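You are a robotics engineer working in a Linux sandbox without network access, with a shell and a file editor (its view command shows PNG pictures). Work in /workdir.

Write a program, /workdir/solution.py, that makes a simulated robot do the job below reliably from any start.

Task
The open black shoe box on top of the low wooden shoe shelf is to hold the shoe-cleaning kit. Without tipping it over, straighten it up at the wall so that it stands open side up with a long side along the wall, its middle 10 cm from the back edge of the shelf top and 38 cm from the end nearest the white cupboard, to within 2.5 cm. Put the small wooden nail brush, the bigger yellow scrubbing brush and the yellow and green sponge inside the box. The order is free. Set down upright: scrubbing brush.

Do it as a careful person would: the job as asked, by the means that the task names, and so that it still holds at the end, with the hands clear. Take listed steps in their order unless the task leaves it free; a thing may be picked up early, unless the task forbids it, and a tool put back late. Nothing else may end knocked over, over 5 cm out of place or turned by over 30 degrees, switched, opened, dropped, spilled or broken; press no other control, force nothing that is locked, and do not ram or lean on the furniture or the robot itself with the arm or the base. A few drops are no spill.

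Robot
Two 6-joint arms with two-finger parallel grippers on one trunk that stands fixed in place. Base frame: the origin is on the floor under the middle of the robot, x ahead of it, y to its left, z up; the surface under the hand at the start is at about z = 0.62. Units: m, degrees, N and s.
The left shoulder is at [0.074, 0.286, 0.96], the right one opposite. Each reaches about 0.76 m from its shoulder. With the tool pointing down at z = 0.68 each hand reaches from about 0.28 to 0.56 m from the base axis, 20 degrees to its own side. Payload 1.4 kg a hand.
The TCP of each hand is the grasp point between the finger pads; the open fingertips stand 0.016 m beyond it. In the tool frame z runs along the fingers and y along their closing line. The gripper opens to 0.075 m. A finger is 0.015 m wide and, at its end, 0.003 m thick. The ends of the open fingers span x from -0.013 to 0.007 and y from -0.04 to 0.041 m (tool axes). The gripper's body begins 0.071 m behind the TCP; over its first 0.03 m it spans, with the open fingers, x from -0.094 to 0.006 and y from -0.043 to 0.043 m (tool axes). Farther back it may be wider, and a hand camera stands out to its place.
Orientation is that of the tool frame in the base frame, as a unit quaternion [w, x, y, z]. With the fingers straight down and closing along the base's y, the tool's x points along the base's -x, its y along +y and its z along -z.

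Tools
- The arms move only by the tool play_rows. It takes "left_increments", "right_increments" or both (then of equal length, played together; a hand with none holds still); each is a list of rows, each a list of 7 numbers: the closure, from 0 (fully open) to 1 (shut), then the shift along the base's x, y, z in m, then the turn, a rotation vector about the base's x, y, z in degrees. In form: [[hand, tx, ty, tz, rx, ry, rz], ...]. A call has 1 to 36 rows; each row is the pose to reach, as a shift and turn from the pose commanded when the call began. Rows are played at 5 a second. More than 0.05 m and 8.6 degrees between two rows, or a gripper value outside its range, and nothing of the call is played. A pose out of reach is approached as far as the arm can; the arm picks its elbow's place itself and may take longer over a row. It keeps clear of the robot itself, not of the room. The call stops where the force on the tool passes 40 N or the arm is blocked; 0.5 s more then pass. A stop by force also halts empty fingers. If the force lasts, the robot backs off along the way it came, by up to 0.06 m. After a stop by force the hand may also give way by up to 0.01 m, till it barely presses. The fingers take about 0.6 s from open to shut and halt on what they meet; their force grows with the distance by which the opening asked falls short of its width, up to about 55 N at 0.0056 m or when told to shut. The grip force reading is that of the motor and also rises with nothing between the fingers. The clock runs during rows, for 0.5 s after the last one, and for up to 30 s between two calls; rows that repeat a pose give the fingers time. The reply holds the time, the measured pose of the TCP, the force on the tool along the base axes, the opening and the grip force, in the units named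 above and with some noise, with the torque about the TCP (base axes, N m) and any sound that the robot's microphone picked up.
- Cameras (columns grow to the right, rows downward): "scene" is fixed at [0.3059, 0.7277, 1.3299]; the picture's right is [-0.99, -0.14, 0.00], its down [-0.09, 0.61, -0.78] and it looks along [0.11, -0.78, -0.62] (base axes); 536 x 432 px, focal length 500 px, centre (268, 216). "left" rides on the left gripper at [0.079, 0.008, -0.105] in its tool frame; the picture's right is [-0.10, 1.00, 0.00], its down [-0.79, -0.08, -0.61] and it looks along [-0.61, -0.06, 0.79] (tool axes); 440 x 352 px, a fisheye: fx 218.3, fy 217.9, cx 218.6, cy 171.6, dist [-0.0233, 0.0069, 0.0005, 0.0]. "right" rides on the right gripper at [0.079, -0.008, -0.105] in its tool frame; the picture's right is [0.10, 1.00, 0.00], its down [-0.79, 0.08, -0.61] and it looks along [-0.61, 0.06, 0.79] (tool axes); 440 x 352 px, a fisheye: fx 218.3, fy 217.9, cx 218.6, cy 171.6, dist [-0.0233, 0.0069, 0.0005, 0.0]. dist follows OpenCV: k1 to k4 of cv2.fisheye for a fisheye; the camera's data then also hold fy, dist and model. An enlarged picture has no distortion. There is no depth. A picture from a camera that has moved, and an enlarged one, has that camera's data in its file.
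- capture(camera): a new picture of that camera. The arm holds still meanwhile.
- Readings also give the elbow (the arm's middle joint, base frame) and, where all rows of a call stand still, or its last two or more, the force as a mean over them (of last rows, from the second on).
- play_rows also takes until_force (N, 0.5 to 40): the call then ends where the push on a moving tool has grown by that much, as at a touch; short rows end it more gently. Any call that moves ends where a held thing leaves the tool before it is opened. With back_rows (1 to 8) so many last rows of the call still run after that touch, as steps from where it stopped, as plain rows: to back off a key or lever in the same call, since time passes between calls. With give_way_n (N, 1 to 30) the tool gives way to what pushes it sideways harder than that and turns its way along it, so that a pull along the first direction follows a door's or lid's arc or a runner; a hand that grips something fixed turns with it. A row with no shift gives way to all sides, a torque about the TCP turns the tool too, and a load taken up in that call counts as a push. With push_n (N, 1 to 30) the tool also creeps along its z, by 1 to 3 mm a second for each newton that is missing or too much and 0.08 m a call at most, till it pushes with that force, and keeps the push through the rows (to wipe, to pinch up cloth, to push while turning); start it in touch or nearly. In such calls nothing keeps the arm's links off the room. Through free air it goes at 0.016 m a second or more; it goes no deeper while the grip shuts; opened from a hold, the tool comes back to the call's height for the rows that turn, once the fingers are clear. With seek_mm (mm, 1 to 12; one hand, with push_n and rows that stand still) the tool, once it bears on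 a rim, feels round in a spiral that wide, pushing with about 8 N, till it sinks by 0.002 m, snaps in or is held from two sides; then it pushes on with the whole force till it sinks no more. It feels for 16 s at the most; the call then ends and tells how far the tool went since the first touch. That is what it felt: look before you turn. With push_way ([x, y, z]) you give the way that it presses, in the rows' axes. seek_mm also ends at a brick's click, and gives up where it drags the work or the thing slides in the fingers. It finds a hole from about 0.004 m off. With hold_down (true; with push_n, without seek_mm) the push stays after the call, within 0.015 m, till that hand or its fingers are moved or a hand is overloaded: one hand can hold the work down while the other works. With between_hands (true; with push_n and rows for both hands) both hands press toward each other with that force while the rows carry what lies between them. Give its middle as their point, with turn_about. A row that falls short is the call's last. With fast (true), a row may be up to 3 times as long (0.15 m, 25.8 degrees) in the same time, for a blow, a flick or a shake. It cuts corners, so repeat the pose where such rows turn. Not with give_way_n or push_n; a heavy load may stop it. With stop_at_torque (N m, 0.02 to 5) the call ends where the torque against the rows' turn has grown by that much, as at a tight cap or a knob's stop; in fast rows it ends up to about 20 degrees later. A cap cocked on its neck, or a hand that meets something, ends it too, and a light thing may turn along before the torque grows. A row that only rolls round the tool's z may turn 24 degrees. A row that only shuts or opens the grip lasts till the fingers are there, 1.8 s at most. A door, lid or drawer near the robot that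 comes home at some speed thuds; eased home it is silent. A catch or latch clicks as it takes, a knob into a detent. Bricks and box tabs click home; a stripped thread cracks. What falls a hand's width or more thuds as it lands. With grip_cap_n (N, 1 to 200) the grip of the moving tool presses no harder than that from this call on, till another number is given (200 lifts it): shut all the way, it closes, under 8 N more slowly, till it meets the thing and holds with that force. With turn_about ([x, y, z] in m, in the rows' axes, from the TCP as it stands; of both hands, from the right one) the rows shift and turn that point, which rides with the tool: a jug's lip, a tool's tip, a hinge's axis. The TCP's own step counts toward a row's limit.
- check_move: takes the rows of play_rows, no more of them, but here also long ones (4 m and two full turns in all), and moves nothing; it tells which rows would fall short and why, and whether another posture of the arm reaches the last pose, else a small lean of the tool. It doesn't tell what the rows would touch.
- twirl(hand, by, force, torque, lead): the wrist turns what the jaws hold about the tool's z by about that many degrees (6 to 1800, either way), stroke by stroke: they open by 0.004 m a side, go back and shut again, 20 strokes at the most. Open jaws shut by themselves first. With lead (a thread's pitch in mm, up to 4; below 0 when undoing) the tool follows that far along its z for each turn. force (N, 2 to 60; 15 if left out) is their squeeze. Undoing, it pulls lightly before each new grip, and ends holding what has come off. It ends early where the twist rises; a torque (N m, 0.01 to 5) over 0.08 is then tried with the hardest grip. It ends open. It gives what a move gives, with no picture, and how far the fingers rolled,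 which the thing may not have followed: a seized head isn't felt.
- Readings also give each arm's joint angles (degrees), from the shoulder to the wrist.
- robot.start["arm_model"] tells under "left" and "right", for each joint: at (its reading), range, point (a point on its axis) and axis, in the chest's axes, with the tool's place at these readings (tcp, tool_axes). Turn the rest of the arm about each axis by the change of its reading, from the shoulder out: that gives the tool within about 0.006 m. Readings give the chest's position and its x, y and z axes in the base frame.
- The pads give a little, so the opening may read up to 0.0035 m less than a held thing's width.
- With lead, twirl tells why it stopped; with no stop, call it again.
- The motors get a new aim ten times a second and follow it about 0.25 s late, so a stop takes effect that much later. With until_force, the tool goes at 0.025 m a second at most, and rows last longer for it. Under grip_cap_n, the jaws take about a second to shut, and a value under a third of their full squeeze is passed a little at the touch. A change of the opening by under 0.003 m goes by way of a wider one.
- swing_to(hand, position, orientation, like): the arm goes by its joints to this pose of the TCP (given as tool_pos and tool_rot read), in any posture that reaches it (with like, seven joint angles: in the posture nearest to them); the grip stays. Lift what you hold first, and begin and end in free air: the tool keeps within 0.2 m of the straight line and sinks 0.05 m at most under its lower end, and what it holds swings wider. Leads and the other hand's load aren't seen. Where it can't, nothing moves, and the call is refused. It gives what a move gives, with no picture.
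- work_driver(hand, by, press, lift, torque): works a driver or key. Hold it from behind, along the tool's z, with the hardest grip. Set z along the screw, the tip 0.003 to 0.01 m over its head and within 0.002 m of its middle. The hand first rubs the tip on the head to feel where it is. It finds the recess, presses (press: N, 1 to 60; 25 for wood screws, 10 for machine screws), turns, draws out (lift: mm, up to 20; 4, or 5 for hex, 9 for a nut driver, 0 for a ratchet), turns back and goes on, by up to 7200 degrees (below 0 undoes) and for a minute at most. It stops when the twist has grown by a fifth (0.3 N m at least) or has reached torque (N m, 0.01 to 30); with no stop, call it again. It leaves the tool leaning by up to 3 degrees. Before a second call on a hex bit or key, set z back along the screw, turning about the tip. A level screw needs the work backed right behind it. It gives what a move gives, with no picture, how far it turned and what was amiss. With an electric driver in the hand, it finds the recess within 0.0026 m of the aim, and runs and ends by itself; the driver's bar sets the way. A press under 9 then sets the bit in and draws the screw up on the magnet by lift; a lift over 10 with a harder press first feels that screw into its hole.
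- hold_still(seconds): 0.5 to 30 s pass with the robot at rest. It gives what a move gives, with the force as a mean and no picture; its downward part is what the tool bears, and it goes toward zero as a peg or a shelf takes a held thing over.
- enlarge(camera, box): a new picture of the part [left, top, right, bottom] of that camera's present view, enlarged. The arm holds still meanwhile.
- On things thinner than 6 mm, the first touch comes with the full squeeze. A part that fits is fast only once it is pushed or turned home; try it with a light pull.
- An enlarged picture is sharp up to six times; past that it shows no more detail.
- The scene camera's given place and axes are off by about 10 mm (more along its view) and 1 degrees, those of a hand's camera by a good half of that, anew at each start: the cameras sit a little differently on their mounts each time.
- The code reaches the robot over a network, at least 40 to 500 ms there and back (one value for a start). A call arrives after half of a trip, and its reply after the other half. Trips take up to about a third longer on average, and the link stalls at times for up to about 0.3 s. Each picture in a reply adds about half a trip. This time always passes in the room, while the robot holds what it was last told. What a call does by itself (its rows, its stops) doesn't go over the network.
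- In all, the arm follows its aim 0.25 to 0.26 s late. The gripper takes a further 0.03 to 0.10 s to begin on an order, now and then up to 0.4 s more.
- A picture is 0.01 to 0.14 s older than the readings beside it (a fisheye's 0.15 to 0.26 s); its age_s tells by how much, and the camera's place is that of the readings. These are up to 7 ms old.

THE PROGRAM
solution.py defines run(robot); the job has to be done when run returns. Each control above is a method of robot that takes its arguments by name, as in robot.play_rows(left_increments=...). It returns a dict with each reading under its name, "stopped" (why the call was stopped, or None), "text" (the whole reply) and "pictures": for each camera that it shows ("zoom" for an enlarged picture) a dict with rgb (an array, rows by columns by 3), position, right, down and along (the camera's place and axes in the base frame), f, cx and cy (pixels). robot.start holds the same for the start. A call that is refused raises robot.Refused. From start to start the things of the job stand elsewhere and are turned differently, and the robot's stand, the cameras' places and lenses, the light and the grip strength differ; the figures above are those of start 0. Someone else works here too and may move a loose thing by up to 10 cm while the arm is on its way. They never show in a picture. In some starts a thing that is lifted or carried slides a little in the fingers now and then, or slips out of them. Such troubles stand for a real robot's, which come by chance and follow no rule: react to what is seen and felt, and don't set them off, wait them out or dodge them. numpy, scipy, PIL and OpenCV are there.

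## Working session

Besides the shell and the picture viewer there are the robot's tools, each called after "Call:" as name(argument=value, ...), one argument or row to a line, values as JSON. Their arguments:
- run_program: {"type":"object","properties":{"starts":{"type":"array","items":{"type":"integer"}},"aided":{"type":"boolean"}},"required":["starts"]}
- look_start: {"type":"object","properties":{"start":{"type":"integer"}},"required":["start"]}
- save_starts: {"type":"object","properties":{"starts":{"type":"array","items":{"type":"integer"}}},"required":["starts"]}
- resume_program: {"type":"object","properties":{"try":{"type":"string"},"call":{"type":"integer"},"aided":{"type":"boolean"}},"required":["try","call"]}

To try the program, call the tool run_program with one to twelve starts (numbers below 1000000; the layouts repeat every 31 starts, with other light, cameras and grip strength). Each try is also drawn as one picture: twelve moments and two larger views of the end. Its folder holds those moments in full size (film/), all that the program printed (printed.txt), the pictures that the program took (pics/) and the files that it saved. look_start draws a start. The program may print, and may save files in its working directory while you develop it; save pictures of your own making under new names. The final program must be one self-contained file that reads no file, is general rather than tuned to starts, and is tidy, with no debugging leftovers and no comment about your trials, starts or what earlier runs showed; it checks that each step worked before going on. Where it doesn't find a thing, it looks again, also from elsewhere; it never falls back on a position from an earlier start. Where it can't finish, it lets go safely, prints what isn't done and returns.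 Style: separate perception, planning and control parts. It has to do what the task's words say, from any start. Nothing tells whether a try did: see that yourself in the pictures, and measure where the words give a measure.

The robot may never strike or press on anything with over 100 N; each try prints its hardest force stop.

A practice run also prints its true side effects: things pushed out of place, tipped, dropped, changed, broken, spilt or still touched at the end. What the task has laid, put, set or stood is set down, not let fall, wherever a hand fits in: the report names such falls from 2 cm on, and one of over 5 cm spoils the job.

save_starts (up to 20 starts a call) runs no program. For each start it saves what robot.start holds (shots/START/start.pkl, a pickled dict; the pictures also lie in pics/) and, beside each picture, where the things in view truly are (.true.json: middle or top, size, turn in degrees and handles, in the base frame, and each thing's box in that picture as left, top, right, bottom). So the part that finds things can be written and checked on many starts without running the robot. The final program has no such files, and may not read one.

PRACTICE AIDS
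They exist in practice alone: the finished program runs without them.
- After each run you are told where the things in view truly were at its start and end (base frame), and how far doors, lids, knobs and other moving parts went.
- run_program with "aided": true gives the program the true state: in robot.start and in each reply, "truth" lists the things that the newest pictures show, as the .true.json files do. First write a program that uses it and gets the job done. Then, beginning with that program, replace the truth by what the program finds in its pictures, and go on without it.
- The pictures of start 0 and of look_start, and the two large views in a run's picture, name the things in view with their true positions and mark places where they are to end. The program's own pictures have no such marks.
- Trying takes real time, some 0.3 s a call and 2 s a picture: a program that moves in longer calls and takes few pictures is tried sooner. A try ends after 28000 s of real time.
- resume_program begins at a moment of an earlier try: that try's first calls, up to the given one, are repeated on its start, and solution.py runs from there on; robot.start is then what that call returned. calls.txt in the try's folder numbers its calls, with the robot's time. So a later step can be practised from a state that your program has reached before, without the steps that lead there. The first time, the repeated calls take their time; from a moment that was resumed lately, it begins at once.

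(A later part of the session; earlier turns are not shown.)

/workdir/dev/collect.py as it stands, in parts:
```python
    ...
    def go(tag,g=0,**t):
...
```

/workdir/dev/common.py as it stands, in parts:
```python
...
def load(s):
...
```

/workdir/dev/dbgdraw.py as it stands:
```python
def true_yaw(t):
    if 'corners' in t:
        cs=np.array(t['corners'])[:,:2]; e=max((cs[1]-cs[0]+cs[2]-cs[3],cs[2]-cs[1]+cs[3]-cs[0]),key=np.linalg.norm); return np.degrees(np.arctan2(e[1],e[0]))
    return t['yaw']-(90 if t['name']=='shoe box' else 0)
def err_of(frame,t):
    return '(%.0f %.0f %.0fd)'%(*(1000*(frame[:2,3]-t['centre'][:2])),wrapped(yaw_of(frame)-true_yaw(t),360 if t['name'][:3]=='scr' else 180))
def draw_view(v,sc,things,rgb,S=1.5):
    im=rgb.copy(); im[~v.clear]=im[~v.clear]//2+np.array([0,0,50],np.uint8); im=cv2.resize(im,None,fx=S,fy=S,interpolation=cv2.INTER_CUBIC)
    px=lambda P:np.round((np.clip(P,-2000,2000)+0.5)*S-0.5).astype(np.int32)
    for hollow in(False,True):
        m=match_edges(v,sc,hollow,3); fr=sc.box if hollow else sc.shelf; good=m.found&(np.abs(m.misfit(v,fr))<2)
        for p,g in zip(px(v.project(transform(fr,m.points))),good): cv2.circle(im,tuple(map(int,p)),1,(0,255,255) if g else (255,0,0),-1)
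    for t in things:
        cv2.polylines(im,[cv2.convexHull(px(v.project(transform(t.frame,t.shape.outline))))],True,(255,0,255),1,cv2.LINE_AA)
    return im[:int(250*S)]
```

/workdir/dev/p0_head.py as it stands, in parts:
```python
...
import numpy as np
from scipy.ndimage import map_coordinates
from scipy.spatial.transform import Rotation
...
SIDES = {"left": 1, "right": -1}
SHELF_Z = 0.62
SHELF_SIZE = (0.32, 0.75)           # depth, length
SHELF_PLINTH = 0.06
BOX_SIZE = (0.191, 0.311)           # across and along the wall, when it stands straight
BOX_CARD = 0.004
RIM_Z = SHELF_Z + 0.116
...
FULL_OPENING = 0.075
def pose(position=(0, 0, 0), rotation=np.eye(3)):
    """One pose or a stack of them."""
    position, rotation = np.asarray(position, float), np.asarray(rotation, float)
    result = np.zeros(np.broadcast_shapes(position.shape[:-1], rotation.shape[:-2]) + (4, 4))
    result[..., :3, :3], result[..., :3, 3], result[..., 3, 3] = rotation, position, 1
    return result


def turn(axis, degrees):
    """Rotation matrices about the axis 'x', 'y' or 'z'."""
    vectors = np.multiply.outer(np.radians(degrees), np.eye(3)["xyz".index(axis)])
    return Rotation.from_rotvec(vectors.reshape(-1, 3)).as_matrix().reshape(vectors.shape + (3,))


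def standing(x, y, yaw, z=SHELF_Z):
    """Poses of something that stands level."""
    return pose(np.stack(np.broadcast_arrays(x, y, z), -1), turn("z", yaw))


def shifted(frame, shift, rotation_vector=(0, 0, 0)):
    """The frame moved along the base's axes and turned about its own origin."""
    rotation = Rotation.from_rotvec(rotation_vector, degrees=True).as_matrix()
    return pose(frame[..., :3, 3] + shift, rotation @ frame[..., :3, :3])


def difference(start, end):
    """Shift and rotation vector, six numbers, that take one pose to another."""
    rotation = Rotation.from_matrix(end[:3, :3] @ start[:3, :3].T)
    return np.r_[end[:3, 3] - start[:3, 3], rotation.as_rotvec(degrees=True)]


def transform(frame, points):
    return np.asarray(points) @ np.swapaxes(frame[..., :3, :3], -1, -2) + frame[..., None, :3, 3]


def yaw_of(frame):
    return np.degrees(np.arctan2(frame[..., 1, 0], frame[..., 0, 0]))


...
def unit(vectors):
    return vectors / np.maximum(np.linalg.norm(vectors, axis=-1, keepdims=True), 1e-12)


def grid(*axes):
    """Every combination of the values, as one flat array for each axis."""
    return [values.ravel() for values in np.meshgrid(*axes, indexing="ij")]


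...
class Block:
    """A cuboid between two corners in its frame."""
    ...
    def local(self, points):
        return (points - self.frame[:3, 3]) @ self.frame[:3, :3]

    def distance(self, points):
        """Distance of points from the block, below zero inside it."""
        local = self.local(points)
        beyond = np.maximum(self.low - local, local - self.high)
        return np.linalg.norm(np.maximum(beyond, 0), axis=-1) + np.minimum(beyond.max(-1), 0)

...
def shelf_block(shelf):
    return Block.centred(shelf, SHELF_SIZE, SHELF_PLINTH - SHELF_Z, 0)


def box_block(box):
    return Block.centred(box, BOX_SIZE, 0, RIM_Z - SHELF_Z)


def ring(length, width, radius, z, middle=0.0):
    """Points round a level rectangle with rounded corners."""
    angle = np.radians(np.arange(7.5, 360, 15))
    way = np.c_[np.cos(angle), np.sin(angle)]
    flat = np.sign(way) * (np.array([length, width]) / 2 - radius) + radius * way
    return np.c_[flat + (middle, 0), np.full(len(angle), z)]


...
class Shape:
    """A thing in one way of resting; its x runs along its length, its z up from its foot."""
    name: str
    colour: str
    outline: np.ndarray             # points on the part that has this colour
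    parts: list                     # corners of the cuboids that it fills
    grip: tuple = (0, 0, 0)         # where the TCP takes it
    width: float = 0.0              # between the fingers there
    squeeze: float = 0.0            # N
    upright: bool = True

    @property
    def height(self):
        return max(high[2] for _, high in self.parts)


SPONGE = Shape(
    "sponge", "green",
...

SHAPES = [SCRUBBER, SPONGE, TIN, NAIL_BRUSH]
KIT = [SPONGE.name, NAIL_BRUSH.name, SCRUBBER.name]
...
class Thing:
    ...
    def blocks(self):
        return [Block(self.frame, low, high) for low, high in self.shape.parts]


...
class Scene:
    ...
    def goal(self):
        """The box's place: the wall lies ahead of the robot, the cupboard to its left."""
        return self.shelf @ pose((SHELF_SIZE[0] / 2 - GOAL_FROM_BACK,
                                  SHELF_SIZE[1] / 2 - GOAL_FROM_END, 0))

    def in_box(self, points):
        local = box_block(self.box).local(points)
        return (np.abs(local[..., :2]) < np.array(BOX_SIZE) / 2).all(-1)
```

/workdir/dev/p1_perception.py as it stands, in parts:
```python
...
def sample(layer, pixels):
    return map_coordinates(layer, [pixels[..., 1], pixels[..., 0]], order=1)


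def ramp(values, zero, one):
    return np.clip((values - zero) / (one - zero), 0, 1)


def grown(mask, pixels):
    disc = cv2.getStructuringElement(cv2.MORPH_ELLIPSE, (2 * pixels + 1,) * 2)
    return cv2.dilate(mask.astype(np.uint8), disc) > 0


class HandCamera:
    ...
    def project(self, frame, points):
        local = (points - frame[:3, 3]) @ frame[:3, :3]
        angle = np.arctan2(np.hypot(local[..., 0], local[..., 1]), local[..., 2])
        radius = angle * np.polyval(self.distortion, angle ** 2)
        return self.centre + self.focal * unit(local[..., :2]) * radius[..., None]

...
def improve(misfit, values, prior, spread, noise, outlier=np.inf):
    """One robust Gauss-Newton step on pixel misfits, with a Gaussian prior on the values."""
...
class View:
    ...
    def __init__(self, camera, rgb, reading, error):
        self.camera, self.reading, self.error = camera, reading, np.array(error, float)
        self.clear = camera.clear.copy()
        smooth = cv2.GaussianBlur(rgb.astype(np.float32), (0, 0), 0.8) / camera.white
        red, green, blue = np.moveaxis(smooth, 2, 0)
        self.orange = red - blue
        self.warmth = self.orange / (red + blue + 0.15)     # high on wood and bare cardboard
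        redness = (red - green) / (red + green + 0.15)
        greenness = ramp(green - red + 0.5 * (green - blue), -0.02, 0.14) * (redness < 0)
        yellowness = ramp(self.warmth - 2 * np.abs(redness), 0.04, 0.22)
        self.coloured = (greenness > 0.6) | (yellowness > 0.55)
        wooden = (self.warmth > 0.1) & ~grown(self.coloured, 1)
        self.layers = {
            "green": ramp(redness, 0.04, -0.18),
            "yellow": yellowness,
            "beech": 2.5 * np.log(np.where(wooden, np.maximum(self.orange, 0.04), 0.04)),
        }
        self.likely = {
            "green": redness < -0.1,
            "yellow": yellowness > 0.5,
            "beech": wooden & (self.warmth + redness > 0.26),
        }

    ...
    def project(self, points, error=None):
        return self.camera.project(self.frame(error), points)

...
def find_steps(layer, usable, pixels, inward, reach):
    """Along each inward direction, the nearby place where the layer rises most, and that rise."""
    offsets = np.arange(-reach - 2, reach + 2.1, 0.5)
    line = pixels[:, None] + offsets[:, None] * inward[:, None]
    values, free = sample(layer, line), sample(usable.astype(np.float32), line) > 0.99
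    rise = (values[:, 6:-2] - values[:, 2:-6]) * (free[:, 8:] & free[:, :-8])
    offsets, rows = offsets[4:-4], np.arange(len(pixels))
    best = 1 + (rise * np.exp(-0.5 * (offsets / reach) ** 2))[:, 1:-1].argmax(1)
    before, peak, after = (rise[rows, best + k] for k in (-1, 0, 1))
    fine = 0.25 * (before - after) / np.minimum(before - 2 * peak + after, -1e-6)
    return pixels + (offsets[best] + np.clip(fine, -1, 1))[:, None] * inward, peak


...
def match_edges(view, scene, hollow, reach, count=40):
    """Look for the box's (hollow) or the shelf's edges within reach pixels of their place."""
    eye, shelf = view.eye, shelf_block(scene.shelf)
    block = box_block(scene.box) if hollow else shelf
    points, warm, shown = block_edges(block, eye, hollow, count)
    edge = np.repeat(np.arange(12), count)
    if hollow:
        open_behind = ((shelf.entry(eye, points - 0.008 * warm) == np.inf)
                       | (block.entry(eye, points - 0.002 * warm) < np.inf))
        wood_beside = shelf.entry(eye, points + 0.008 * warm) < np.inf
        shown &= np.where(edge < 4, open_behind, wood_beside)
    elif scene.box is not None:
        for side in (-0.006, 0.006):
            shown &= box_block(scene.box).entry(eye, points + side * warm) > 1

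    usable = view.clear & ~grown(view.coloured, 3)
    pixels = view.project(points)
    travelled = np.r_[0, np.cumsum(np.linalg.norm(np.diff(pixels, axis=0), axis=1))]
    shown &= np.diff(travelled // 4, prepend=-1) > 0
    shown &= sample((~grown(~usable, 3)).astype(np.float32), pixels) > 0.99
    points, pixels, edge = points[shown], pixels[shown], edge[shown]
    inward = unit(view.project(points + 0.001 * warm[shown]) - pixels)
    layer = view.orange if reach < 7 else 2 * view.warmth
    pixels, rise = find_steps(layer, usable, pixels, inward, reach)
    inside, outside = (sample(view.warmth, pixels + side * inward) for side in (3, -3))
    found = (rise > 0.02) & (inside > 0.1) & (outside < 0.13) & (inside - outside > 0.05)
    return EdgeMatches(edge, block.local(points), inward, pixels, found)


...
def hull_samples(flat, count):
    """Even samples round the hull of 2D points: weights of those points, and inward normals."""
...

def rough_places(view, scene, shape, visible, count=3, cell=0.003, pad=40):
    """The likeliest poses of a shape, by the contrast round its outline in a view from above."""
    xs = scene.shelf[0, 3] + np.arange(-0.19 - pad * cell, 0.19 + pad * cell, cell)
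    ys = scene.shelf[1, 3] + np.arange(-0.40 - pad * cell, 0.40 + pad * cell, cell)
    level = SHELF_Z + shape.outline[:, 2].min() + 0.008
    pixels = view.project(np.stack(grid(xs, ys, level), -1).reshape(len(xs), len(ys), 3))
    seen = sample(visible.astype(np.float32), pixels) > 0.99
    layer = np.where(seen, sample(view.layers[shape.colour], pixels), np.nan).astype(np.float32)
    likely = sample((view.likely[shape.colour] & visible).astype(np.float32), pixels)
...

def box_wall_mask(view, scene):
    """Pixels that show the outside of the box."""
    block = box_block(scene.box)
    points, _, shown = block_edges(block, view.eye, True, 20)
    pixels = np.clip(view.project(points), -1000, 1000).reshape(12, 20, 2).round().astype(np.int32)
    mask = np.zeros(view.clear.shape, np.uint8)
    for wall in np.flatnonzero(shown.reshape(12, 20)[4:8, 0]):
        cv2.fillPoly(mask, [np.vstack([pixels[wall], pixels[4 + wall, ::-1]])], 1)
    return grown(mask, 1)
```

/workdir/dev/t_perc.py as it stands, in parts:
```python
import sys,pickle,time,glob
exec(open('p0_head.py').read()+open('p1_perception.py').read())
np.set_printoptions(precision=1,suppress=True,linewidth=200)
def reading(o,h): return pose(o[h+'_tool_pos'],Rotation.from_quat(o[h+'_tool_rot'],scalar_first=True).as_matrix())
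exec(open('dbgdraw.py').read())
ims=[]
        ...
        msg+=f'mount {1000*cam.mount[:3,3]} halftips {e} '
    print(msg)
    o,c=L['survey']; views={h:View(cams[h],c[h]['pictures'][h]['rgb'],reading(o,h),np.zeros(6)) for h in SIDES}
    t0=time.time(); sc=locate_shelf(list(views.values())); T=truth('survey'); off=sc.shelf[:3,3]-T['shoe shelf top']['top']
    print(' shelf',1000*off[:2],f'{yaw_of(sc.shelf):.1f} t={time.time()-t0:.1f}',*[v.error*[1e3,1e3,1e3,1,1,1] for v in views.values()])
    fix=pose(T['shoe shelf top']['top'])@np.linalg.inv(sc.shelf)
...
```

```bash
cd /workdir/dev && python3 - <<'E'
import re
s=open('p0_head.py').read()
s=s.replace("SHELF_SIZE = (0.32, 0.75)           # depth, length","SHELF_SIZE = (0.318, 0.748)         # depth, length")
s=s.replace("BOX_SIZE = (0.191, 0.311) ","BOX_SIZE = (0.188, 0.308) ")
s=s.replace("    outline: np.ndarray             # points on the part that has this colour","    outline: list                   # points on each convex part that has this colour")
a=s.index('SPONGE = Shape('); b=s.index('SHAPES = [')
s=s[:a]+'''def solid(*rings):
    return np.vstack([ring(*numbers) for numbers in rings])


SPONGE = Shape(
    "sponge", "green",
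    [solid((0.093, 0.063, 0.009, 0.026), (0.093, 0.063, 0.009, 0.031))],
    [((-0.047, -0.032, 0), (0.047, 0.032, 0.032))],
    grip=(0, 0, 0.022), width=0.064, squeeze=12)
NAIL_BRUSH = Shape(
    "nail brush", "beech",
    [solid((0.095, 0.035, 0.012, 0.018), (0.095, 0.035, 0.012, 0.029), (0.087, 0.028, 0.009, 0.034))],
    [((-0.0475, -0.018, 0), (0.0475, 0.018, 0.034))],
    grip=(0, 0, 0.024), width=0.036, squeeze=40)
SCRUBBER = Shape(
    "scrubbing brush", "yellow",
    [solid(*[(length, width, radius, z, middle) for z in (0.024, 0.032)
             for length, width, radius, middle in (
                 (0.04, 0.048, 0.01, -0.06), (0.063, 0.063, 0.0315, 0.038), (0.029, 0.029, 0.0145, 0.066))]),
     solid(*[(length, width, 0.45 * width, z, -0.0095) for length, width, z in (
         (0.131, 0.0255, 0.032), (0.131, 0.0255, 0.055), (0.124, 0.0255, 0.069),
         (0.107, 0.0255, 0.078), (0.075, 0.015, 0.0835))])],
    [((-0.081, -0.026, 0), (0, 0.026, 0.034)), ((0, -0.031, 0), (0.058, 0.031, 0.034)),
     ((0.058, -0.012, 0), (0.081, 0.012, 0.034)), ((-0.072, -0.013, 0.034), (0.053, 0.013, 0.084))],
    grip=(-0.004, 0, 0.072), width=0.026, squeeze=50)
TIN = Shape(
    "polish tin", "green",
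    [solid((0.075, 0.075, 0.0375, 0.015), (0.075, 0.075, 0.0375, 0.022))],
    [((-0.036, -0.02, 0), (0.036, 0.02, 0.023)), ((-0.02, -0.036, 0), (0.02, 0.036, 0.023))])

'''+s[b:]
open('p0_head.py','w').write(s)

s=open('p1_perception.py').read()
a=s.index('def rough_places('); b=s.index('def box_wall_mask(')
s=s[:a]+'''def silhouette(parts, count):
    """As hull_samples, round several overlapping hulls; the weights cover all their points."""
    weights, inward = zip(*(hull_samples(flat, count) for flat in parts))
    owner = np.repeat(np.arange(len(parts)), count)
    weights, inward = block_diag(*weights), np.vstack(inward)
    rim = weights @ np.vstack(parts)
    outer = np.ones(len(rim), bool)
    for part in range(len(parts)):
        own = owner == part
        outer &= own | (((rim[:, None] - rim[own]) * inward[own]).sum(2) < 0).any(1)
    return weights[outer], inward[outer]


def rough_places(view, scene, shape, visible, count=3, cell=0.003, pad=36):
    """The likeliest places of a shape, by the contrast round its outline in a view from above."""
    xs = scene.shelf[0, 3] + np.arange(-0.19 - pad * cell, 0.19 + pad * cell, cell)
    ys = scene.shelf[1, 3] + np.arange(-0.40 - pad * cell, 0.40 + pad * cell, cell)
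    level = SHELF_Z + shape.outline[0][:, 2].mean()
    pixels = view.project(np.stack(grid(xs, ys, level), -1).reshape(len(xs), len(ys), 3))
    seen = sample(visible, pixels) > 0.99
    layer, likely = (np.where(seen, sample(image[shape.colour], pixels), np.float32("nan"))
                     for image in (view.layers, view.likely))

    def at(image, offset):
        i, j = pad + np.round(offset / cell).astype(int)
        return image[i:i + len(xs) - 2 * pad, j:j + len(ys) - 2 * pad]

    weights, inward = silhouette([part[:, :2] / cell for part in shape.outline], 28)
    rim = weights @ np.vstack(shape.outline)[:, :2]
    yaws = np.arange(0, 180, 10)
    scores = []
    for spin in turn("z", yaws)[:, :2, :2]:
        score = 0
        for point, way in zip(rim @ spin.T, inward @ spin.T):
            step = at(layer, point + 0.005 * way) - at(layer, point - 0.006 * way)
            vote = np.clip(step, -0.6, 0.6) + 0.4 * at(likely, point + 0.009 * way)
            score += np.where(np.isnan(vote), np.float32(0.3), vote)
        scores.append(score / len(rim))
    best, best_yaw = np.max(scores, 0), yaws[np.argmax(scores, 0)]
    places = []
    while len(places) < count and best.max() > 0.42:
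        i, j = np.unravel_index(best.argmax(), best.shape)
        places.append((xs[i + pad], ys[j + pad], best_yaw[i, j]))
        cv2.circle(best, (int(j), int(i)), int(0.02 / cell), 0, -1)
    return places


def fit_thing(view, scene, shape, visible, place):
    """Fit a shape's outline to the picture, starting from a place (x, y, yaw)."""
    floor = SHELF_Z + BOX_CARD * scene.in_box(np.r_[place[:2], SHELF_Z])
    camera = view.frame()

    def outline(values):
        frame = standing(*values, floor)
        return [view.camera.project(camera, transform(frame, part)) for part in shape.outline]

    def misfit(values):
        return ((weights @ np.vstack(outline(values)) - pixels) * inward).sum(1)[found]

    place = np.array(place, float)
    for reach in (12, 9, 6, 4, 3, 3):
        weights, inward = silhouette(outline(place), 50)
        rim = weights @ np.vstack(outline(place))
        pixels, rise = find_steps(view.layers[shape.colour], visible, rim, inward, reach)
        found = rise > 0.12
        place = improve(misfit, place, place, (0.01, 0.01, 10), noise=2, outlier=reach / 3)
    shown = np.all([sample(visible, rim + side * inward) > 0.99 for side in (-2, 2)], 0)
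    likely = sample(view.likely[shape.colour], rim + 3 * inward)[shown]
    agreed = np.sum(np.abs(misfit(place))[shown[found]] < 2)
    score = agreed / (0.7 * shown.sum() + 0.3 * len(rim)) * ramp(shown.mean(), 0.2, 0.5)
    return Thing(shape, standing(*place, floor), score * ramp(likely.sum() / (1 + len(likely)), 0.2, 0.7))


def find_things(view, scene, names, least_score=0.62):
    """The named things, and others of their colours, as far as the picture shows them."""
    visible = view.clear & ~box_wall_mask(view, scene)
    colours = {shape.colour for shape in SHAPES if shape.name in names}
    fits = [fit_thing(view, scene, shape, visible, (x, y, yaw + flip))
            for shape in SHAPES if shape.colour in colours
            for x, y, yaw in rough_places(view, scene, shape, visible)
            for flip in ((0, 180) if len(shape.outline) > 1 else (0,))]
    things = {}
    for thing in sorted(fits, key=lambda fit: -fit.score):
        apart = all(block.distance(thing.position) > 0.008
                    for other in things.values() for block in other.blocks())
        if thing.score >= least_score and apart:
            things.setdefault(thing.shape.name, thing)
    return things


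'''+s[b:]
s=s.replace("    return map_coordinates(layer, [","    return map_coordinates(np.asarray(layer, np.float32), [")
s=s.replace("sample(usable.astype(np.float32), line)","sample(usable, line)").replace("sample((~grown(~usable, 3)).astype(np.float32), pixels)","sample(~grown(~usable, 3), pixels)")
s=s.replace("""        self.orange = red - blue
        self.warmth = self.orange / (red + blue + 0.15)     # high on wood and bare cardboard
""","""        orange = red - blue
        self.warmth = orange / (red + blue + 0.15)          # high on wood and bare cardboard
        self.even_warmth = orange / (cv2.dilate(red + blue, np.ones((7, 7))) + 0.15)
""").replace("np.maximum(self.orange, 0.04)","np.maximum(orange, 0.04)")
s=s.replace("layer = view.orange if reach < 7 else 2 * view.warmth","layer = view.even_warmth if reach < 7 else view.warmth").replace("(rise > 0.02) & (inside > 0.1) & (outside < 0.13) & (inside - outside > 0.05)","(rise > 0.015) & (inside > 0.08) & (outside < 0.13) & (inside - outside > 0.05)")
open('p1_perception.py','w').write(s)
s=open('p0_head.py').read().replace("from scipy.ndimage","from scipy.linalg import block_diag\nfrom scipy.ndimage"); open('p0_head.py','w').write(s)
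s=open('dbgdraw.py').read().replace("[cv2.convexHull(px(v.project(transform(t.frame,t.shape.outline))))]","[cv2.convexHull(px(v.project(transform(t.frame,o)))) for o in t.shape.outline]"); open('dbgdraw.py','w').write(s)
s=open('t_perc.py').read().replace("    print(msg)\n    o,c=L['survey']","    o,c=L['survey']").replace("print(' shelf',1000*off[:2],f'{yaw_of(sc.shelf):.1f} t={time.time()-t0:.1f}',*[v.error*[1e3,1e3,1e3,1,1,1] for v in views.values()])","print(s,' shelf',1000*off[:2])"); open('t_perc.py','w').write(s)
E
time python3 t_perc.py 6 9 0 1 2 5 7 10 12 13 14 19
```

```text
6  shelf [ 1.  -1.9]
  survey True [0.95, 0.67] box (-1 0 -0d) | scr 0.94 (-0 -0 -0d) | spo 1.00 (0 0 1d) | nai 1.00 (-0 1 0d) tin 1.00
  near True [0.94, 0.56] box (1 0 0d) | scr 0.94 (1 -1 -1d) | spo 1.00 (1 0 -0d) | nai 1.00 (1 -0 -0d)
  near2 True [0.89, 0.62] box (1 1 0d) | scr 0.93 (1 -0 -1d) | spo 0.98 (-1 0 -0d) | nai 0.71 (-0 -1 1d)
9  shelf [ 2.3 -2.4]
  survey True [0.88, 0.56] box (-1 1 -0d) | scr 0.90 (-1 1 -1d) | spo 0.98 (-0 0 1d) | nai 1.00 (0 2 -1d) tin 1.00
  near True [0.93, 0.83] box (-0 -1 -0d) | scr 0.92 (0 -1 -1d) | spo 1.00 (-1 1 -0d) | nai 1.00 (-0 0 0d)
  near2 True [0.83, 0.23] box (-1 1 -0d) | scr 0.68 (-0 -1 -0d) | spo 1.00 (-1 1 0d) | nai MISSING
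0  shelf [ 1.7 -0.9]
  survey True [0.95, 0.62] box (-0 -0 -0d) | scr 1.00 (-2 0 -0d) | spo 1.00 (-1 -1 0d) | nai 1.00 (-0 0 -0d) tin 0.87
  near True [0.86, 0.36] box (0 -0 -0d) | scr 1.00 (-2 0 -0d) | spo 0.91 (0 -1 0d) | nai 1.00 (1 -1 -0d)
  near2 True [0.76, 0.32] box (1 0 -0d) | scr 1.00 (-2 0 -0d) | spo 1.00 (-1 -0 0d) | nai 0.94 (0 0 1d)
1  shelf [ 1.7 -0.1]
  survey True [0.95, 0.7] box (-1 1 -0d) | scr 0.98 (0 0 -0d) | spo 1.00 (-1 1 0d) | nai 1.00 (-1 2 -1d) tin 1.00
  near True [0.96, 0.75] box (-1 1 -0d) | scr 0.98 (-2 0 -0d) | spo 1.00 (-1 0 -0d) | nai 1.00 (-0 1 -0d)
  near2 True [0.93, 0.8] box (-1 1 0d) | scr 0.96 (-2 -0 0d) | spo 1.00 (-1 -1 -0d) | nai 0.94 (-1 -1 1d)
2  shelf [ 1.5 -0. ]
  survey True [0.87, 0.27] box (0 0 -0d) | scr 0.93 (-0 -0 0d) | spo 1.00 (-1 1 -0d) | nai 1.00 (-0 1 -1d) tin 0.98
  near True [1.0, 1.0] box (-1 -2 0d) | scr 0.93 (-1 -0 -0d) | spo 0.99 (-1 -1 -0d) | nai 1.00 (-0 -2 0d)
  near2 True [0.98, 0.89] box (-2 -2 0d) | scr 0.93 (-0 -0 0d) | spo 1.00 (-1 -1 0d) | nai 0.86 (-0 -1 1d)
5  shelf [3.4 1.7]
  survey True [0.94, 0.7] box (-1 -0 -0d) | scr 1.00 (-1 -0 0d) | spo 1.00 (-0 0 0d) | nai 1.00 (-1 -0 1d) tin 0.90
  near True [0.96, 0.86] box (-1 0 -0d) | scr 0.98 (-2 0 1d) | spo 0.80 (-1 1 -1d) | nai 1.00 (-1 3 1d)
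  near2 True [0.99, 0.94] box (-1 -1 -0d) | scr 0.98 (-2 -0 0d) | spo 0.99 (-1 -0 0d) | nai MISSING
7  shelf [ 2.1 -1.9]
  survey True [0.96, 0.88] box (-1 1 -0d) | scr 0.97 (-3 0 -0d) | spo 1.00 (-1 0 -1d) | nai 1.00 (-1 1 -0d) tin 1.00
  near True [0.99, 0.82] box (-0 0 -0d) | scr 1.00 (-3 -0 0d) | spo 1.00 (-1 -0 -0d) | nai 1.00 (-0 0 1d)
  near2 True [0.95, 0.67] box (-1 0 -0d) | scr 0.96 (-2 -0 -0d) | spo 1.00 (-1 1 0d) | nai 0.96 (-0 -1 2d)
10  shelf [3.  1.5]
  survey True [0.98, 0.8] box (-1 -1 -0d) | scr 0.91 (-0 0 0d) | spo 1.00 (-1 1 -0d) | nai 1.00 (-0 1 -0d) tin 1.00
  near True [0.97, 0.88] box (0 -0 0d) | scr 0.94 (-0 -1 1d) | spo 0.95 (0 0 -0d) | nai 1.00 (1 1 -0d)
  near2 True [0.96, 0.88] box (0 -0 0d) | scr 0.95 (-1 -0 0d) | spo 1.00 (-2 -1 0d) | nai 0.86 (-1 -1 0d)
12  shelf [ 0.9 -0.2]
  survey True [0.89, 0.33] box (-1 -1 -0d) | scr 0.96 (-2 -2 -1d) | spo 0.98 (0 -1 0d) | nai 1.00 (-0 1 1d) tin 1.00
  near True [0.82, 0.3] box (0 -0 -0d) | scr 0.96 (-0 -0 -0d) | spo 1.00 (-0 -0 0d) | nai 0.92 (0 0 -1d)
  near2 False [0.7, 0.2] box (1 -0 -0d) | scr 0.92 (2 -1 -0d) | spo 1.00 (-1 -0 0d) | nai 0.66 (-1 -2 1d)
13  shelf [ 3.4 -2.5]
  survey True [0.87, 0.35] box (-1 2 -0d) | scr 1.00 (-1 -1 1d) | spo 1.00 (-2 0 -0d) | nai 1.00 (-1 1 -0d) tin 1.00
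  near True [0.92, 0.64] box (0 0 0d) | scr 1.00 (-0 -1 0d) | spo MISSING | nai 0.98 (1 -1 -0d)
  near2 False [0.76, 0.0] box (1 0 0d) | scr 0.96 (1 -0 -0d) | spo 1.00 (1 1 0d) | nai 0.96 (-1 2 0d)
14  shelf [ 2.3 -1.5]
  survey True [0.95, 0.78] box (-1 -0 -0d) | scr 0.98 (-1 -0 -0d) | spo 1.00 (0 0 1d) | nai 1.00 (-1 1 1d) tin 0.96
  near True [0.96, 0.69] box (-0 -1 -0d) | scr 0.94 (1 -0 -0d) | spo 0.81 (0 -0 -0d) | nai 0.94 (-0 2 -1d)
  near2 True [0.93, 0.74] box (-0 -0 -0d) | scr 0.94 (-1 -1 -0d) | spo 1.00 (-1 -1 -1d) | nai 0.95 (-1 -1 0d)
19  shelf [ 0.8 -0. ]
  survey True [0.93, 0.6] box (1 -1 0d) | scr 1.00 (0 0 0d) | spo 1.00 (1 -1 -1d) | nai 1.00 (-0 0 -0d) tin 0.94
  near True [0.93, 0.61] box (1 -1 0d) | scr 0.95 (0 -0 1d) | spo 0.91 (2 -1 0d) | nai 0.94 (1 -1 -0d)
  near2 True [0.8, 0.32] box (2 -1 0d) | scr 0.96 (-0 -0 1d) | spo 1.00 (-1 0 -0d) | nai 0.96 (-2 0 -1d)
real	0m44.580s
user	0m41.513s
sys	0m3.123s
```

```bash
cd /workdir/dev && cat > p2_planning.py <<'E'
# ======================================================================================
# Planning
# ======================================================================================

FINGERS_DOWN = np.diag([-1.0, 1.0, -1.0])
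ROBOT_TABLE = Block(pose(), (-0.3, -0.5, 0.84), (0.175, 0.5, 0.9))
WALL_GAP = 0.005                    # between the shelf's back edge and the wall
OVER_RIM = 0.04                     # room under what passes over the box
WALL_GRIP_DEPTH = 0.02              # of the TCP under the box's rim
WALL_GRIP_OPENING = 0.036
LEAST_ROOM = 0.003


def tool_rotation(yaw, tilt=0, roll=0):
    """Fingers down, tilted about their closing line away from the camera, rolled and turned."""
    return turn("z", yaw) @ turn("x", roll) @ turn("y", np.negative(tilt)) @ FINGERS_DOWN


def raised(tool, z):
    """The tool's pose lifted to at least this height."""
    lifted = np.array(tool)
    lifted[..., 2, 3] = np.maximum(lifted[..., 2, 3], z)
    return lifted


def hand_spheres(opening):
    """Rows of x, y, z and radius in the tool frame that trace fingers, body, wrist and camera."""
    def line(start, end, count):
        return np.linspace(start, end, count)

    half = opening / 2
    finger = np.vstack([
        line((0.007, half + 0.003, 0.016, 0), (0.007, half + 0.023, -0.06, 0), 7),
        line((-0.013, half + 0.003, 0.016, 0), (-0.094, half + 0.018, -0.066, 0), 10),
        line((0.007, half + 0.023, -0.072, 0), (-0.094, half + 0.023, -0.072, 0), 8)])
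    flank = line((-0.009, 0.028, -0.086, 0.016), (-0.079, 0.028, -0.086, 0.016), 3)
    one_side = np.vstack([finger, flank])
    return np.vstack([one_side, one_side * (1, -1, 1, 1),
                      line((-0.009, 0, -0.086, 0.016), (-0.079, 0, -0.086, 0.016), 2),
                      line((-0.044, 0, -0.12, 0.035), (-0.044, 0, -0.24, 0.045), 4),
                      line((-0.005, 0, -0.112, 0.009), (0.065, 0, -0.11, 0.009), 6),
                      [(0.079, 0, -0.108, 0.019)]])


def shape_spheres(shape):
    """Points on the edges of a shape's cuboids, as spheres without a radius."""
    shares = np.stack(grid(np.linspace(0, 1, 5), (0, 0.5, 1), (0, 1)), -1)
    points = np.vstack([low + shares * np.subtract(high, low) for low, high in shape.parts])
    return np.c_[points, np.zeros(len(points))]


def room(frames, spheres, blocks):
    """For each frame, the least distance from the spheres that ride on it to any block."""
    points = transform(frames, spheres[:, :3])
    gaps = [(block.distance(points) - spheres[:, 3]).min(-1) for block in blocks]
    return np.min(gaps + [np.ones(frames.shape[:-2])], axis=0)


def room_cost(gap):
    return np.where(gap < LEAST_ROOM, np.inf, (np.maximum(0.022 - gap, 0) / 0.012) ** 3)


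def wall_block(scene):
    return Block(scene.shelf, (SHELF_SIZE[0] / 2 + WALL_GAP, -2, -1), (1, 2, 2))


def box_walls(box):
    (x, y), z, card = np.array(BOX_SIZE) / 2, RIM_Z - SHELF_Z, BOX_CARD / 2
    return ([Block(box, (side * x - card, -y, 0), (side * x + card, y, z)) for side in (-1, 1)]
            + [Block(box, (-x, side * y - card, 0), (x, side * y + card, z)) for side in (-1, 1)])


def thing_blocks(scene, without=None):
    return [block for name, thing in scene.things.items() if name != without for block in thing.blocks()]


def obstacles(scene, without=None):
    return [wall_block(scene), ROBOT_TABLE] + box_walls(scene.box) + thing_blocks(scene, without)


class Reach:
    """An arm's inverse kinematics, to tell how comfortably it takes a pose of the tool."""

    def __init__(self, model, chest):
        points = np.array(model["point"]) + chest
        self.base = points[0, :2]
        self.shoulder = np.array([np.linalg.norm(points[1, :2] - self.base), points[1, 2]])
        upper, fore = points[3] - points[1], points[4] - points[3]
        self.upper, self.fore = np.linalg.norm(upper), np.linalg.norm(fore)
        self.crank = model["at"][3] - np.degrees(np.arccos(unit(upper) @ unit(fore)))
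        axis = np.array(model["axis"][5])
        wrist = points[5] + axis * (axis @ (points[6] - points[5]))
        self.last = np.linalg.norm(wrist - points[4])
        self.wrist = np.array(model["tool_axes"]) @ (wrist - chest - model["tcp"])
        self.limits = np.array(model["range"])

    def posture(self, tool):
        """The slack left to the arm's limits, as a length, and the place of the wrist's motor."""
        wrist = transform(tool, [self.wrist])[..., 0, :]
        distance = np.linalg.norm(wrist[..., :2] - self.base, axis=-1)
        outward = unit((wrist - np.r_[self.base, 0]) * (1, 1, 0))
        fingers = tool[..., :3, 2]
        pitch = np.arctan2((fingers * outward).sum(-1), fingers[..., 2]) % (2 * np.pi)
        out = distance - self.shoulder[0] - self.last * np.sin(pitch)
        up = wrist[..., 2] - self.shoulder[1] - self.last * np.cos(pitch)
        span = np.hypot(out, up)
        bend = np.arccos(np.clip((span ** 2 - self.upper ** 2 - self.fore ** 2)
                                 / (2 * self.upper * self.fore), -1, 1))
        lean = np.arctan2(out, up) - np.arctan2(self.fore * np.sin(bend),
                                                self.upper + self.fore * np.cos(bend))
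        wrist_pitch = np.degrees(pitch - lean - bend) - self.crank
        axis = np.sin(pitch)[..., None] * (0, 0, 1) - np.cos(pitch)[..., None] * outward
        wrist_roll = np.degrees(np.arccos(np.clip(-(axis * tool[..., :3, 0]).sum(-1), -1, 1)))
        degrees_left = np.min([self.limits[3, 1] - np.degrees(bend) - self.crank,
                               self.limits[4, 1] - np.abs(wrist_pitch),
                               self.limits[6, 1] - wrist_roll], axis=0)
        slack = np.minimum(self.upper + self.fore - span - 0.008, 0.002 * (degrees_left - 4))
        return slack, wrist + 0.045 * axis


class HandModel:
    """What planning knows of a hand: its reach, and how far its readings are off."""

    MOTOR_RADIUS = 0.045

    def __init__(self, side, reach):
        self.side, self.reach, self.error = side, reach, np.zeros(6)

    def as_read(self, tool):
        return shifted(tool, -self.error[:3], -self.error[3:])

    def strain(self, tool, scene):
        """A cost that grows toward the end of the arm's reach and with its wrist near the wall."""
        slack, motor = self.reach.posture(self.as_read(tool))
        return (np.where(slack < 0, np.inf, (np.maximum(0.03 - slack, 0) / 0.022) ** 2)
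                + room_cost(wall_block(scene).distance(motor) - self.MOTOR_RADIUS))

    def visit_cost(self, tools, travel_z, opening, scene, blocks):
        """The cost of lowering the hand to each of the poses from the travelling height."""
        cost = np.maximum(self.strain(tools, scene), self.strain(raised(tools, travel_z), scene))
        able = np.isfinite(cost)
        cost[able] += room_cost(room(tools[able], hand_spheres(opening), blocks))
        return cost


# ---------------------------------------------------------------- putting a thing into the box

@dataclass
class Transfer:
    """How to move a thing: the tool's poses in the thing's frame, and where the thing is to go."""
    hand: HandModel
    name: str
    take: np.ndarray
    put: np.ndarray
    place: np.ndarray
    cost: float


def grip_opening(shape):
    return min(FULL_OPENING, shape.width + 0.024)


def release_opening(shape):
    return min(FULL_OPENING, shape.width + 0.014)


def carry_height(shape):
    return RIM_Z + OVER_RIM + shape.grip[2]


def holds_of(shape):
    """Poses of the tool in a thing's frame that grip it across, and how awkward each is."""
    yaw, tilt, roll = grid((0, 180), (-16, -8, 0, 8, 16, 24, 32, 40), (-18, -9, 0, 9, 18))
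    holds = pose(shape.grip, tool_rotation(yaw, tilt, roll))
    lowest = transform(holds, hand_spheres(grip_opening(shape))[:, :3])[..., 2].min(-1)
    holds[:, 2, 3] += np.maximum(0.004 - lowest, 0)
    return holds, 0.3 * ((tilt - 6) / 25) ** 2 + (roll / 14) ** 2


def free_places(shape, scene):
    """Poses of a shape on the box's floor, with a cost for lack of room."""
    x, y, yaw = grid(np.arange(-0.07, 0.071, 0.01), np.arange(-0.12, 0.121, 0.01), np.arange(0, 360, 15))
    places = scene.box @ standing(x, y, yaw, BOX_CARD)
    spheres = shape_spheres(shape)
    places = places[scene.in_box(transform(places, spheres[:, :3])).all(1)]
    cost = room_cost(room(places, spheres, box_walls(scene.box) + thing_blocks(scene, shape.name)))
    return places[np.isfinite(cost)], cost[np.isfinite(cost)]


def best_places(hand, shape, scene, holds, more_to_come):
    """For each hold the best place in the box and its cost.

    While more things are to come, a hand packs toward its own end of the box.
    """
    places, cost = free_places(shape, scene)
    if more_to_come:
        along = box_block(scene.box).local(transform(places, shape_spheres(shape)[:, :3]))[..., 1]
        cost = cost + 25 * (BOX_SIZE[1] / 2 - (SIDES[hand.side] * along).min(1) - shape.width)
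    order = np.argsort(cost)
    blocks = obstacles(scene, shape.name)
    chosen, costs = np.zeros_like(holds), np.full(len(holds), np.inf)
    for k, hold in enumerate(holds):
        for part in np.array_split(order, 1 + len(order) // 150):
            if len(part) == 0 or cost[part[0]] > costs[k]:
                break
            total = cost[part] + hand.visit_cost(places[part] @ hold, carry_height(shape),
                                                 release_opening(shape), scene, blocks)
            if total.min() < costs[k]:
                chosen[k], costs[k] = places[part[total.argmin()]], total.min()
    return chosen, costs


def plan_transfer(hands, scene, name, more_to_come):
    """The best way to put a thing into the box; its cost is infinite if there is none.

    A flat thing may be put down with the hand leaning a little differently than it took it.
    """
    thing = scene.things[name]
    shape = thing.shape
    holds, awkward = holds_of(shape)
    cosines = (np.einsum("aij,bij->ab", holds[:, :3, :3], holds[:, :3, :3]) - 1) / 2
    slant = np.degrees(np.arccos(np.clip(cosines, -1, 1)))
    slant_cost = np.where(slant > (1 if name == SCRUBBER.name else 19), np.inf, (slant / 12) ** 2)
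    best = Transfer(None, name, None, None, None, np.inf)
    for hand in hands:
        taking = awkward + hand.visit_cost(thing.frame @ holds, carry_height(shape),
                                           grip_opening(shape), scene, obstacles(scene, name))
        pairs = taking[:, None] + slant_cost
        puts = np.flatnonzero(pairs.min(0) < min(best.cost, taking.min() + 4))
        places, putting = best_places(hand, shape, scene, holds[puts], more_to_come)
        for put, place, cost in zip(puts, places, putting + pairs.min(0)[puts]):
            if cost < best.cost:
                best = Transfer(hand, name, holds[pairs[:, put].argmin()], holds[put], place, cost)
    return best


# ---------------------------------------------------------------- sliding the box

@dataclass
class Slide:
    """How to slide the box: the tool's pose in the box's frame, and the box's way."""
    hand: HandModel
    hold: np.ndarray
    path: np.ndarray
    cost: float


def box_path(scene, target):
    """Poses of the box on its way to the target; it turns early, before it nears the wall."""
    share = np.linspace(0, 1, 11)
    change = difference(scene.box, target)
    return standing(scene.box[0, 3] + share ** 1.5 * change[0], scene.box[1, 3] + share * change[1],
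                    yaw_of(scene.box) + np.minimum(share / 0.7, 1) * change[5])


def with_box_at(scene, box):
    """The scene after the box has been slid to this pose with all that is in it."""
    motion = box @ np.linalg.inv(scene.box)
    return Scene(scene.shelf, box, {
        name: replace(thing, frame=motion @ thing.frame) if scene.in_box(thing.position) else thing
        for name, thing in scene.things.items()})


def plan_slide(hands, scene, target):
    """The best grip on the box's front wall or an end wall to slide it to the target."""
    half_x, half_y = np.array(BOX_SIZE) / 2
    spots = ([(-half_x, y, yaw) for y in (-0.08, -0.04, 0, 0.04, 0.08) for yaw in (-90, 90)]
             + [(x, side * half_y, 0) for x in (-0.05, 0) for side in (-1, 1)])
    spot, tilt = grid(np.arange(len(spots)), (-10, 0, 10, 20, 30, 40))
    x, y, yaw = np.array(spots)[spot].T
    holds = pose(np.c_[x, y, np.full(len(x), RIM_Z - SHELF_Z - WALL_GRIP_DEPTH)], tool_rotation(yaw, tilt))
    awkward = 0.5 * ((tilt - 15) / 20) ** 2 + 40 * (np.hypot(x, y) - half_x)
    path = box_path(scene, target)
    spheres = hand_spheres(WALL_GRIP_OPENING)
    for box in path[[0, -1]]:
        blocks = [wall_block(scene), ROBOT_TABLE] + thing_blocks(with_box_at(scene, box))
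        awkward = awkward + room_cost(room(box @ holds, spheres, blocks))
    tools = path[:, None] @ holds
    tools = np.concatenate([tools, raised(tools[[0, -1]], RIM_Z + OVER_RIM + 0.02)])
    costs = np.array([awkward + hand.strain(tools, scene).max(0) for hand in hands])
    hand, hold = np.unravel_index(costs.argmin(), costs.shape)
    return Slide(hands[hand], holds[hold], path, costs.min())


def loading_poses(scene):
    """Straight poses, away from the wall, to which the box can slide without touching anything."""
    loose = [thing for thing in scene.things.values() if not scene.in_box(thing.position)]

    def gap(box):
        return min([room(thing.frame, shape_spheres(thing.shape), [box_block(box)]) for thing in loose] + [1])

    here = shelf_block(scene.shelf).local(scene.box[:3, 3])
    x, y = grid((-0.05, 0.0), np.clip(here[1] + np.array([-0.08, -0.04, 0, 0.04, 0.08]), -0.19, 0.19))
    needed = min(0.015, gap(scene.box) - 0.003)
    return [target for target in scene.shelf @ standing(x, y, 0, 0)
            if min(gap(box) for box in box_path(scene, target)) > needed]


# ---------------------------------------------------------------- ways through the air

def blend(start, end, shares):
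    """Poses between two of the tool; its heading never passes through the backward direction."""
    headings = [np.degrees(np.arctan2(-tool[0, 1], tool[1, 1])) for tool in (start, end)]
    first, last = (Rotation.from_matrix(turn("z", -heading) @ tool[:3, :3])
                   for heading, tool in zip(headings, (start, end)))
    shares = np.asarray(shares, float)
    leans = Rotation.from_rotvec(shares[:, None] * (last * first.inv()).as_rotvec()) * first
    return pose(start[:3, 3] + shares[:, None] * (end[:3, 3] - start[:3, 3]),
                turn("z", np.interp(shares, (0, 1), headings)) @ leans.as_matrix())


def plan_route(hand, scene, start, end, opening, travel_z=RIM_Z + OVER_RIM + 0.02):
    """Waypoints to the end: straight where that is free, else up, over and down.

    The way over bends back toward the shoulder where the wall or the arm's reach asks for it.
    """
    shares = np.linspace(0, 1, 13)
    spheres, blocks = hand_spheres(opening), obstacles(scene)
    straight = blend(start, end, shares)
    gaps = room(straight, spheres, blocks)
    if (gaps.min() >= max(0.008, min(0.03, gaps[0] - 0.002, gaps[-1] - 0.002))
            and np.isfinite(hand.strain(straight[1:-1], scene)).all()):
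        return list(straight[1:])
    over = blend(raised(start, travel_z), raised(end, travel_z), shares)
    back = unit(np.r_[hand.reach.base - over[6, :2, 3], 0]) * np.sin(np.pi * shares)[:, None]
    ways = [shifted(over, bend * back) for bend in (0, 0.02, 0.04, 0.07, 0.1, -0.03, -0.06)]
    costs = [np.minimum(hand.strain(way, scene) + room_cost(room(way, spheres, blocks)), 100).sum()
             for way in ways]
    return list(ways[np.argmin(costs)]) + [end]


def watch_pose(scene, side):
    """Where a hand waits over its end of the shelf, with the whole top in its camera's view."""
    return scene.shelf @ pose((-0.115, 0.31 * SIDES[side], 0.34), tool_rotation(0, 8))


def viewing_pose(hand, scene, point, wanted):
    """The reachable pose nearest to the wanted one, drawn back and tilted so as to keep the point in view."""
    back = unit(np.r_[hand.reach.base - wanted[:2, 3], 0])
    for steps in range(12):
        axis = np.cross((0, 0, 1), back) * 4 * steps
        tool = pose(point) @ shifted(pose(), (0, 0, 0), axis) @ pose(-point) @ wanted
        tool = raised(tool, wanted[2, 3])
        if hand.strain(tool, scene) < 2:
            return tool
    return None


E
cat > t_plan.py <<'E'
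import sys,pickle,time,glob,json
exec(open('p0_head.py').read()+open('p1_perception.py').read()+open('p2_planning.py').read()+open('dbgdraw.py').read())
from common import load
np.set_printoptions(precision=3,suppress=True,linewidth=200)
def ang(T):
    R=T[:3,:3]@FINGERS_DOWN; y,r,t=Rotation.from_matrix(R).as_euler('ZXY',degrees=True); return '%.0f/%.0f/%.0f'%(y,-t,r)
def mk(s):
    d,th=load(s); hands=[HandModel(h,Reach(d['arm_model'][h],np.array(d['chest position']))) for h in SIDES]
    sc=Scene(pose(th['shoe shelf top']['top']),standing(*th['shoe box']['centre'][:2],15))
    for sh in(SPONGE,NAIL_BRUSH,SCRUBBER): sc.things[sh.name]=Thing(sh,standing(*th[sh.name]['centre'][:2],true_yaw(th[sh.name])))
    if 'neutral polish lid' in th: sc.things[TIN.name]=Thing(TIN,standing(*th['neutral polish lid']['centre'][:2],0))
    return hands,sc
if __name__=='__main__':
  for s in range(20):
    hands,sc=mk(s); msg=f'{s} box {sc.box[:2,3]}'; t0=time.time()
    for n in KIT:
        p=plan_transfer(hands,sc,n,n!=KIT[-1])
        if p.hand is None: msg+=f' | {n[:3]} NONE'; continue
        loc=np.linalg.inv(sc.box)@p.place
        msg+=f' | {n[:3]} {p.hand.side[0]} {p.cost:.1f} {ang(sc.things[n].frame@p.take)}>{ang(loc@p.put)} ({100*loc[0,3]:.0f},{100*loc[1,3]:.0f}) g{1000*room(p.place,shape_spheres(sc.things[n].shape),obstacles(sc,n)):.0f},{1000*room(p.place@p.put,hand_spheres(release_opening(sc.things[n].shape)),obstacles(sc,n)):.0f}'
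        sc.things[n].frame=p.place
    sl=plan_slide(hands,sc,sc.goal()); print(msg,f'| slide {sl.hand.side[0]} {sl.cost:.1f} {ang(sl.hold)} {sl.hold[1,3]:.2f} t={time.time()-t0:.1f}')
E
python3 t_plan.py
```

```text
0 box [ 0.413 -0.026] | spo r 1.6 -61/-16/0>90/-16/0 (0,-9) g15,21 | nai r 4.8 -22/-8/0>45/-8/0 (-3,-0) g14,15 | scr l 0.8 -36/8/0>-0/8/0 (-0,9) g11,23 | slide r 0.0 90/10/0 0.00 t=3.5
1 box [0.462 0.088] | spo r 2.8 -63/-8/-9>90/-8/-18 (1,-9) g15,14 | nai l 3.2 -3/32/0>60/32/0 (2,8) g22,16 | scr l 3.2 -0/-0/-9>-90/-0/-9 (-5,4) g7,12 | slide l 0.4 -90/20/0 -0.04 t=7.3
2 box [ 0.36  -0.023] | spo r 2.0 36/32/0>-75/32/0 (1,-8) g18,18 | nai r 5.6 -0/-8/9>-0/-8/9 (-3,2) g14,12 | scr l 1.3 10/32/0>-0/32/0 (-0,8) g11,15 | slide l 0.0 -90/10/0 0.00 t=2.6
3 box [ 0.457 -0.001] | spo r 1.7 53/-16/0>90/-16/0 (-1,-9) g15,21 | nai r 4.8 -10/8/0>90/8/0 (-2,2) g15,24 | scr l 1.2 17/8/9>-90/8/9 (4,6) g11,21 | slide r 0.0 90/10/0 0.00 t=3.9
4 box [ 0.425 -0.044] | spo r 1.7 16/-16/0>90/-16/0 (1,-9) g15,21 | nai r 5.8 -9/-8/9>-0/-8/9 (-3,1) g14,12 | scr l 0.8 -19/16/0>-0/16/0 (0,8) g11,25 | slide r 0.0 90/10/0 0.00 t=2.5
5 box [ 0.389 -0.022] | spo r 1.6 -89/-16/0>90/-16/0 (1,-9) g15,21 | nai r 4.6 -106/-8/0>45/-8/0 (-3,-0) g16,15 | scr l 0.8 -0/8/0>-0/8/0 (-0,9) g11,23 | slide l 0.0 -90/20/0 0.00 t=4.6
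6 box [0.514 0.067] | spo r 3.5 -61/32/9>-75/32/18 (1,-7) g28,17 | nai r 7.2 -22/-0/9>-75/-0/18 (-1,4) g17,15 | scr l 3.7 -25/16/9>-75/16/9 (4,6) g4,17 | slide r 0.1 90/20/0 0.00 t=4.5
7 box [0.431 0.063] | spo r 2.2 -8/-16/-9>90/-16/-9 (0,-9) g15,21 | nai l 4.3 -6/32/-9>60/32/-9 (3,7) g23,18 | scr l 1.9 -0/-0/-9>-90/-0/-9 (-5,6) g11,12 | slide r 0.4 90/10/0 -0.04 t=5.3
8 box [ 0.458 -0.025] | spo r 1.6 -89/-16/0>90/-16/0 (-1,-9) g15,21 | nai r 5.3 10/16/9>90/16/9 (-3,2) g15,23 | scr l 0.8 2/16/0>-90/16/0 (3,6) g11,23 | slide r 0.0 90/10/0 0.00 t=3.8
9 box [0.481 0.054] | spo r 2.6 46/-8/-9>90/-8/-18 (1,-8) g25,16 | nai r 6.2 -58/-8/9>-75/-8/9 (-2,4) g23,16 | scr l 2.3 -17/8/9>-90/8/9 (5,6) g10,11 | slide r 0.1 90/20/0 0.00 t=4.2
10 box [0.533 0.037] | spo r 3.3 77/32/9>-75/32/18 (1,-7) g28,17 | nai r 6.8 31/40/0>75/40/0 (-2,4) g17,12 | scr NONE | slide r 0.0 90/20/0 0.00 t=5.5
11 box [ 0.418 -0.036] | spo r 1.6 -51/-16/0>90/-16/0 (0,-9) g15,21 | nai r 5.0 -0/-8/9>-0/-8/9 (-3,1) g14,12 | scr l 0.9 -2/16/0>-0/16/0 (-0,8) g11,25 | slide r 0.0 90/10/0 0.00 t=3.5
12 box [0.497 0.091] | spo r 3.6 -77/40/9>-60/40/18 (2,-7) g21,16 | nai l 3.2 -4/40/0>60/40/0 (1,8) g22,17 | scr NONE | slide r 0.1 90/20/0 0.00 t=6.3
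13 box [0.443 0.08 ] | spo r 2.5 16/-8/-9>90/-8/-9 (0,-9) g15,13 | nai l 3.6 -113/16/9>60/24/9 (-0,8) g22,13 | scr NONE | slide l 0.0 -90/10/0 0.00 t=5.3
14 box [0.543 0.05 ] | spo r 3.8 -38/40/9>-60/40/18 (2,-7) g21,16 | nai r 6.7 65/40/-9>75/40/-9 (-1,4) g17,15 | scr l 4.6 0/24/9>-90/24/9 (5,6) g4,11 | slide r 0.0 90/20/0 0.00 t=3.3
15 box [0.433 0.008] | spo r 2.0 -52/32/0>-75/32/0 (1,-8) g18,18 | nai l 4.3 -40/40/-9>45/40/0 (3,9) g16,11 | scr l 1.5 5/8/0>-0/8/0 (0,1) g8,26 | slide r 0.1 90/10/0 0.00 t=6.5
16 box [ 0.444 -0.008] | spo r 1.6 -56/-16/0>90/-16/0 (-1,-9) g15,21 | nai r 4.9 -98/-8/0>120/-8/0 (3,-0) g14,21 | scr l 0.8 13/8/0>-0/8/0 (-0,9) g11,23 | slide r 0.0 90/10/0 0.00 t=5.4
17 box [0.41  0.018] | spo r 1.6 -96/-16/0>90/-16/0 (-1,-9) g15,21 | nai r 4.6 -57/-8/0>135/-8/0 (3,-0) g16,15 | scr l 0.8 2/8/0>-0/8/0 (0,9) g11,23 | slide l 0.0 -90/10/0 0.00 t=6.5
18 box [0.476 0.011] | spo r 2.1 -59/32/0>-75/32/0 (0,-8) g18,18 | nai l 3.3 -43/40/0>45/40/0 (3,9) g16,11 | scr l 2.6 5/16/0>-0/16/0 (0,1) g6,25 | slide r 0.5 90/20/0 -0.04 t=5.6
19 box [0.502 0.007] | spo r 2.4 -16/-8/-9>90/-8/-9 (-0,-9) g15,13 | nai r 5.2 -51/32/0>90/32/0 (-2,2) g15,23 | scr l 1.2 6/16/9>-90/16/9 (4,6) g11,21 | slide r 0.0 90/10/0 0.00 t=3.5
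```

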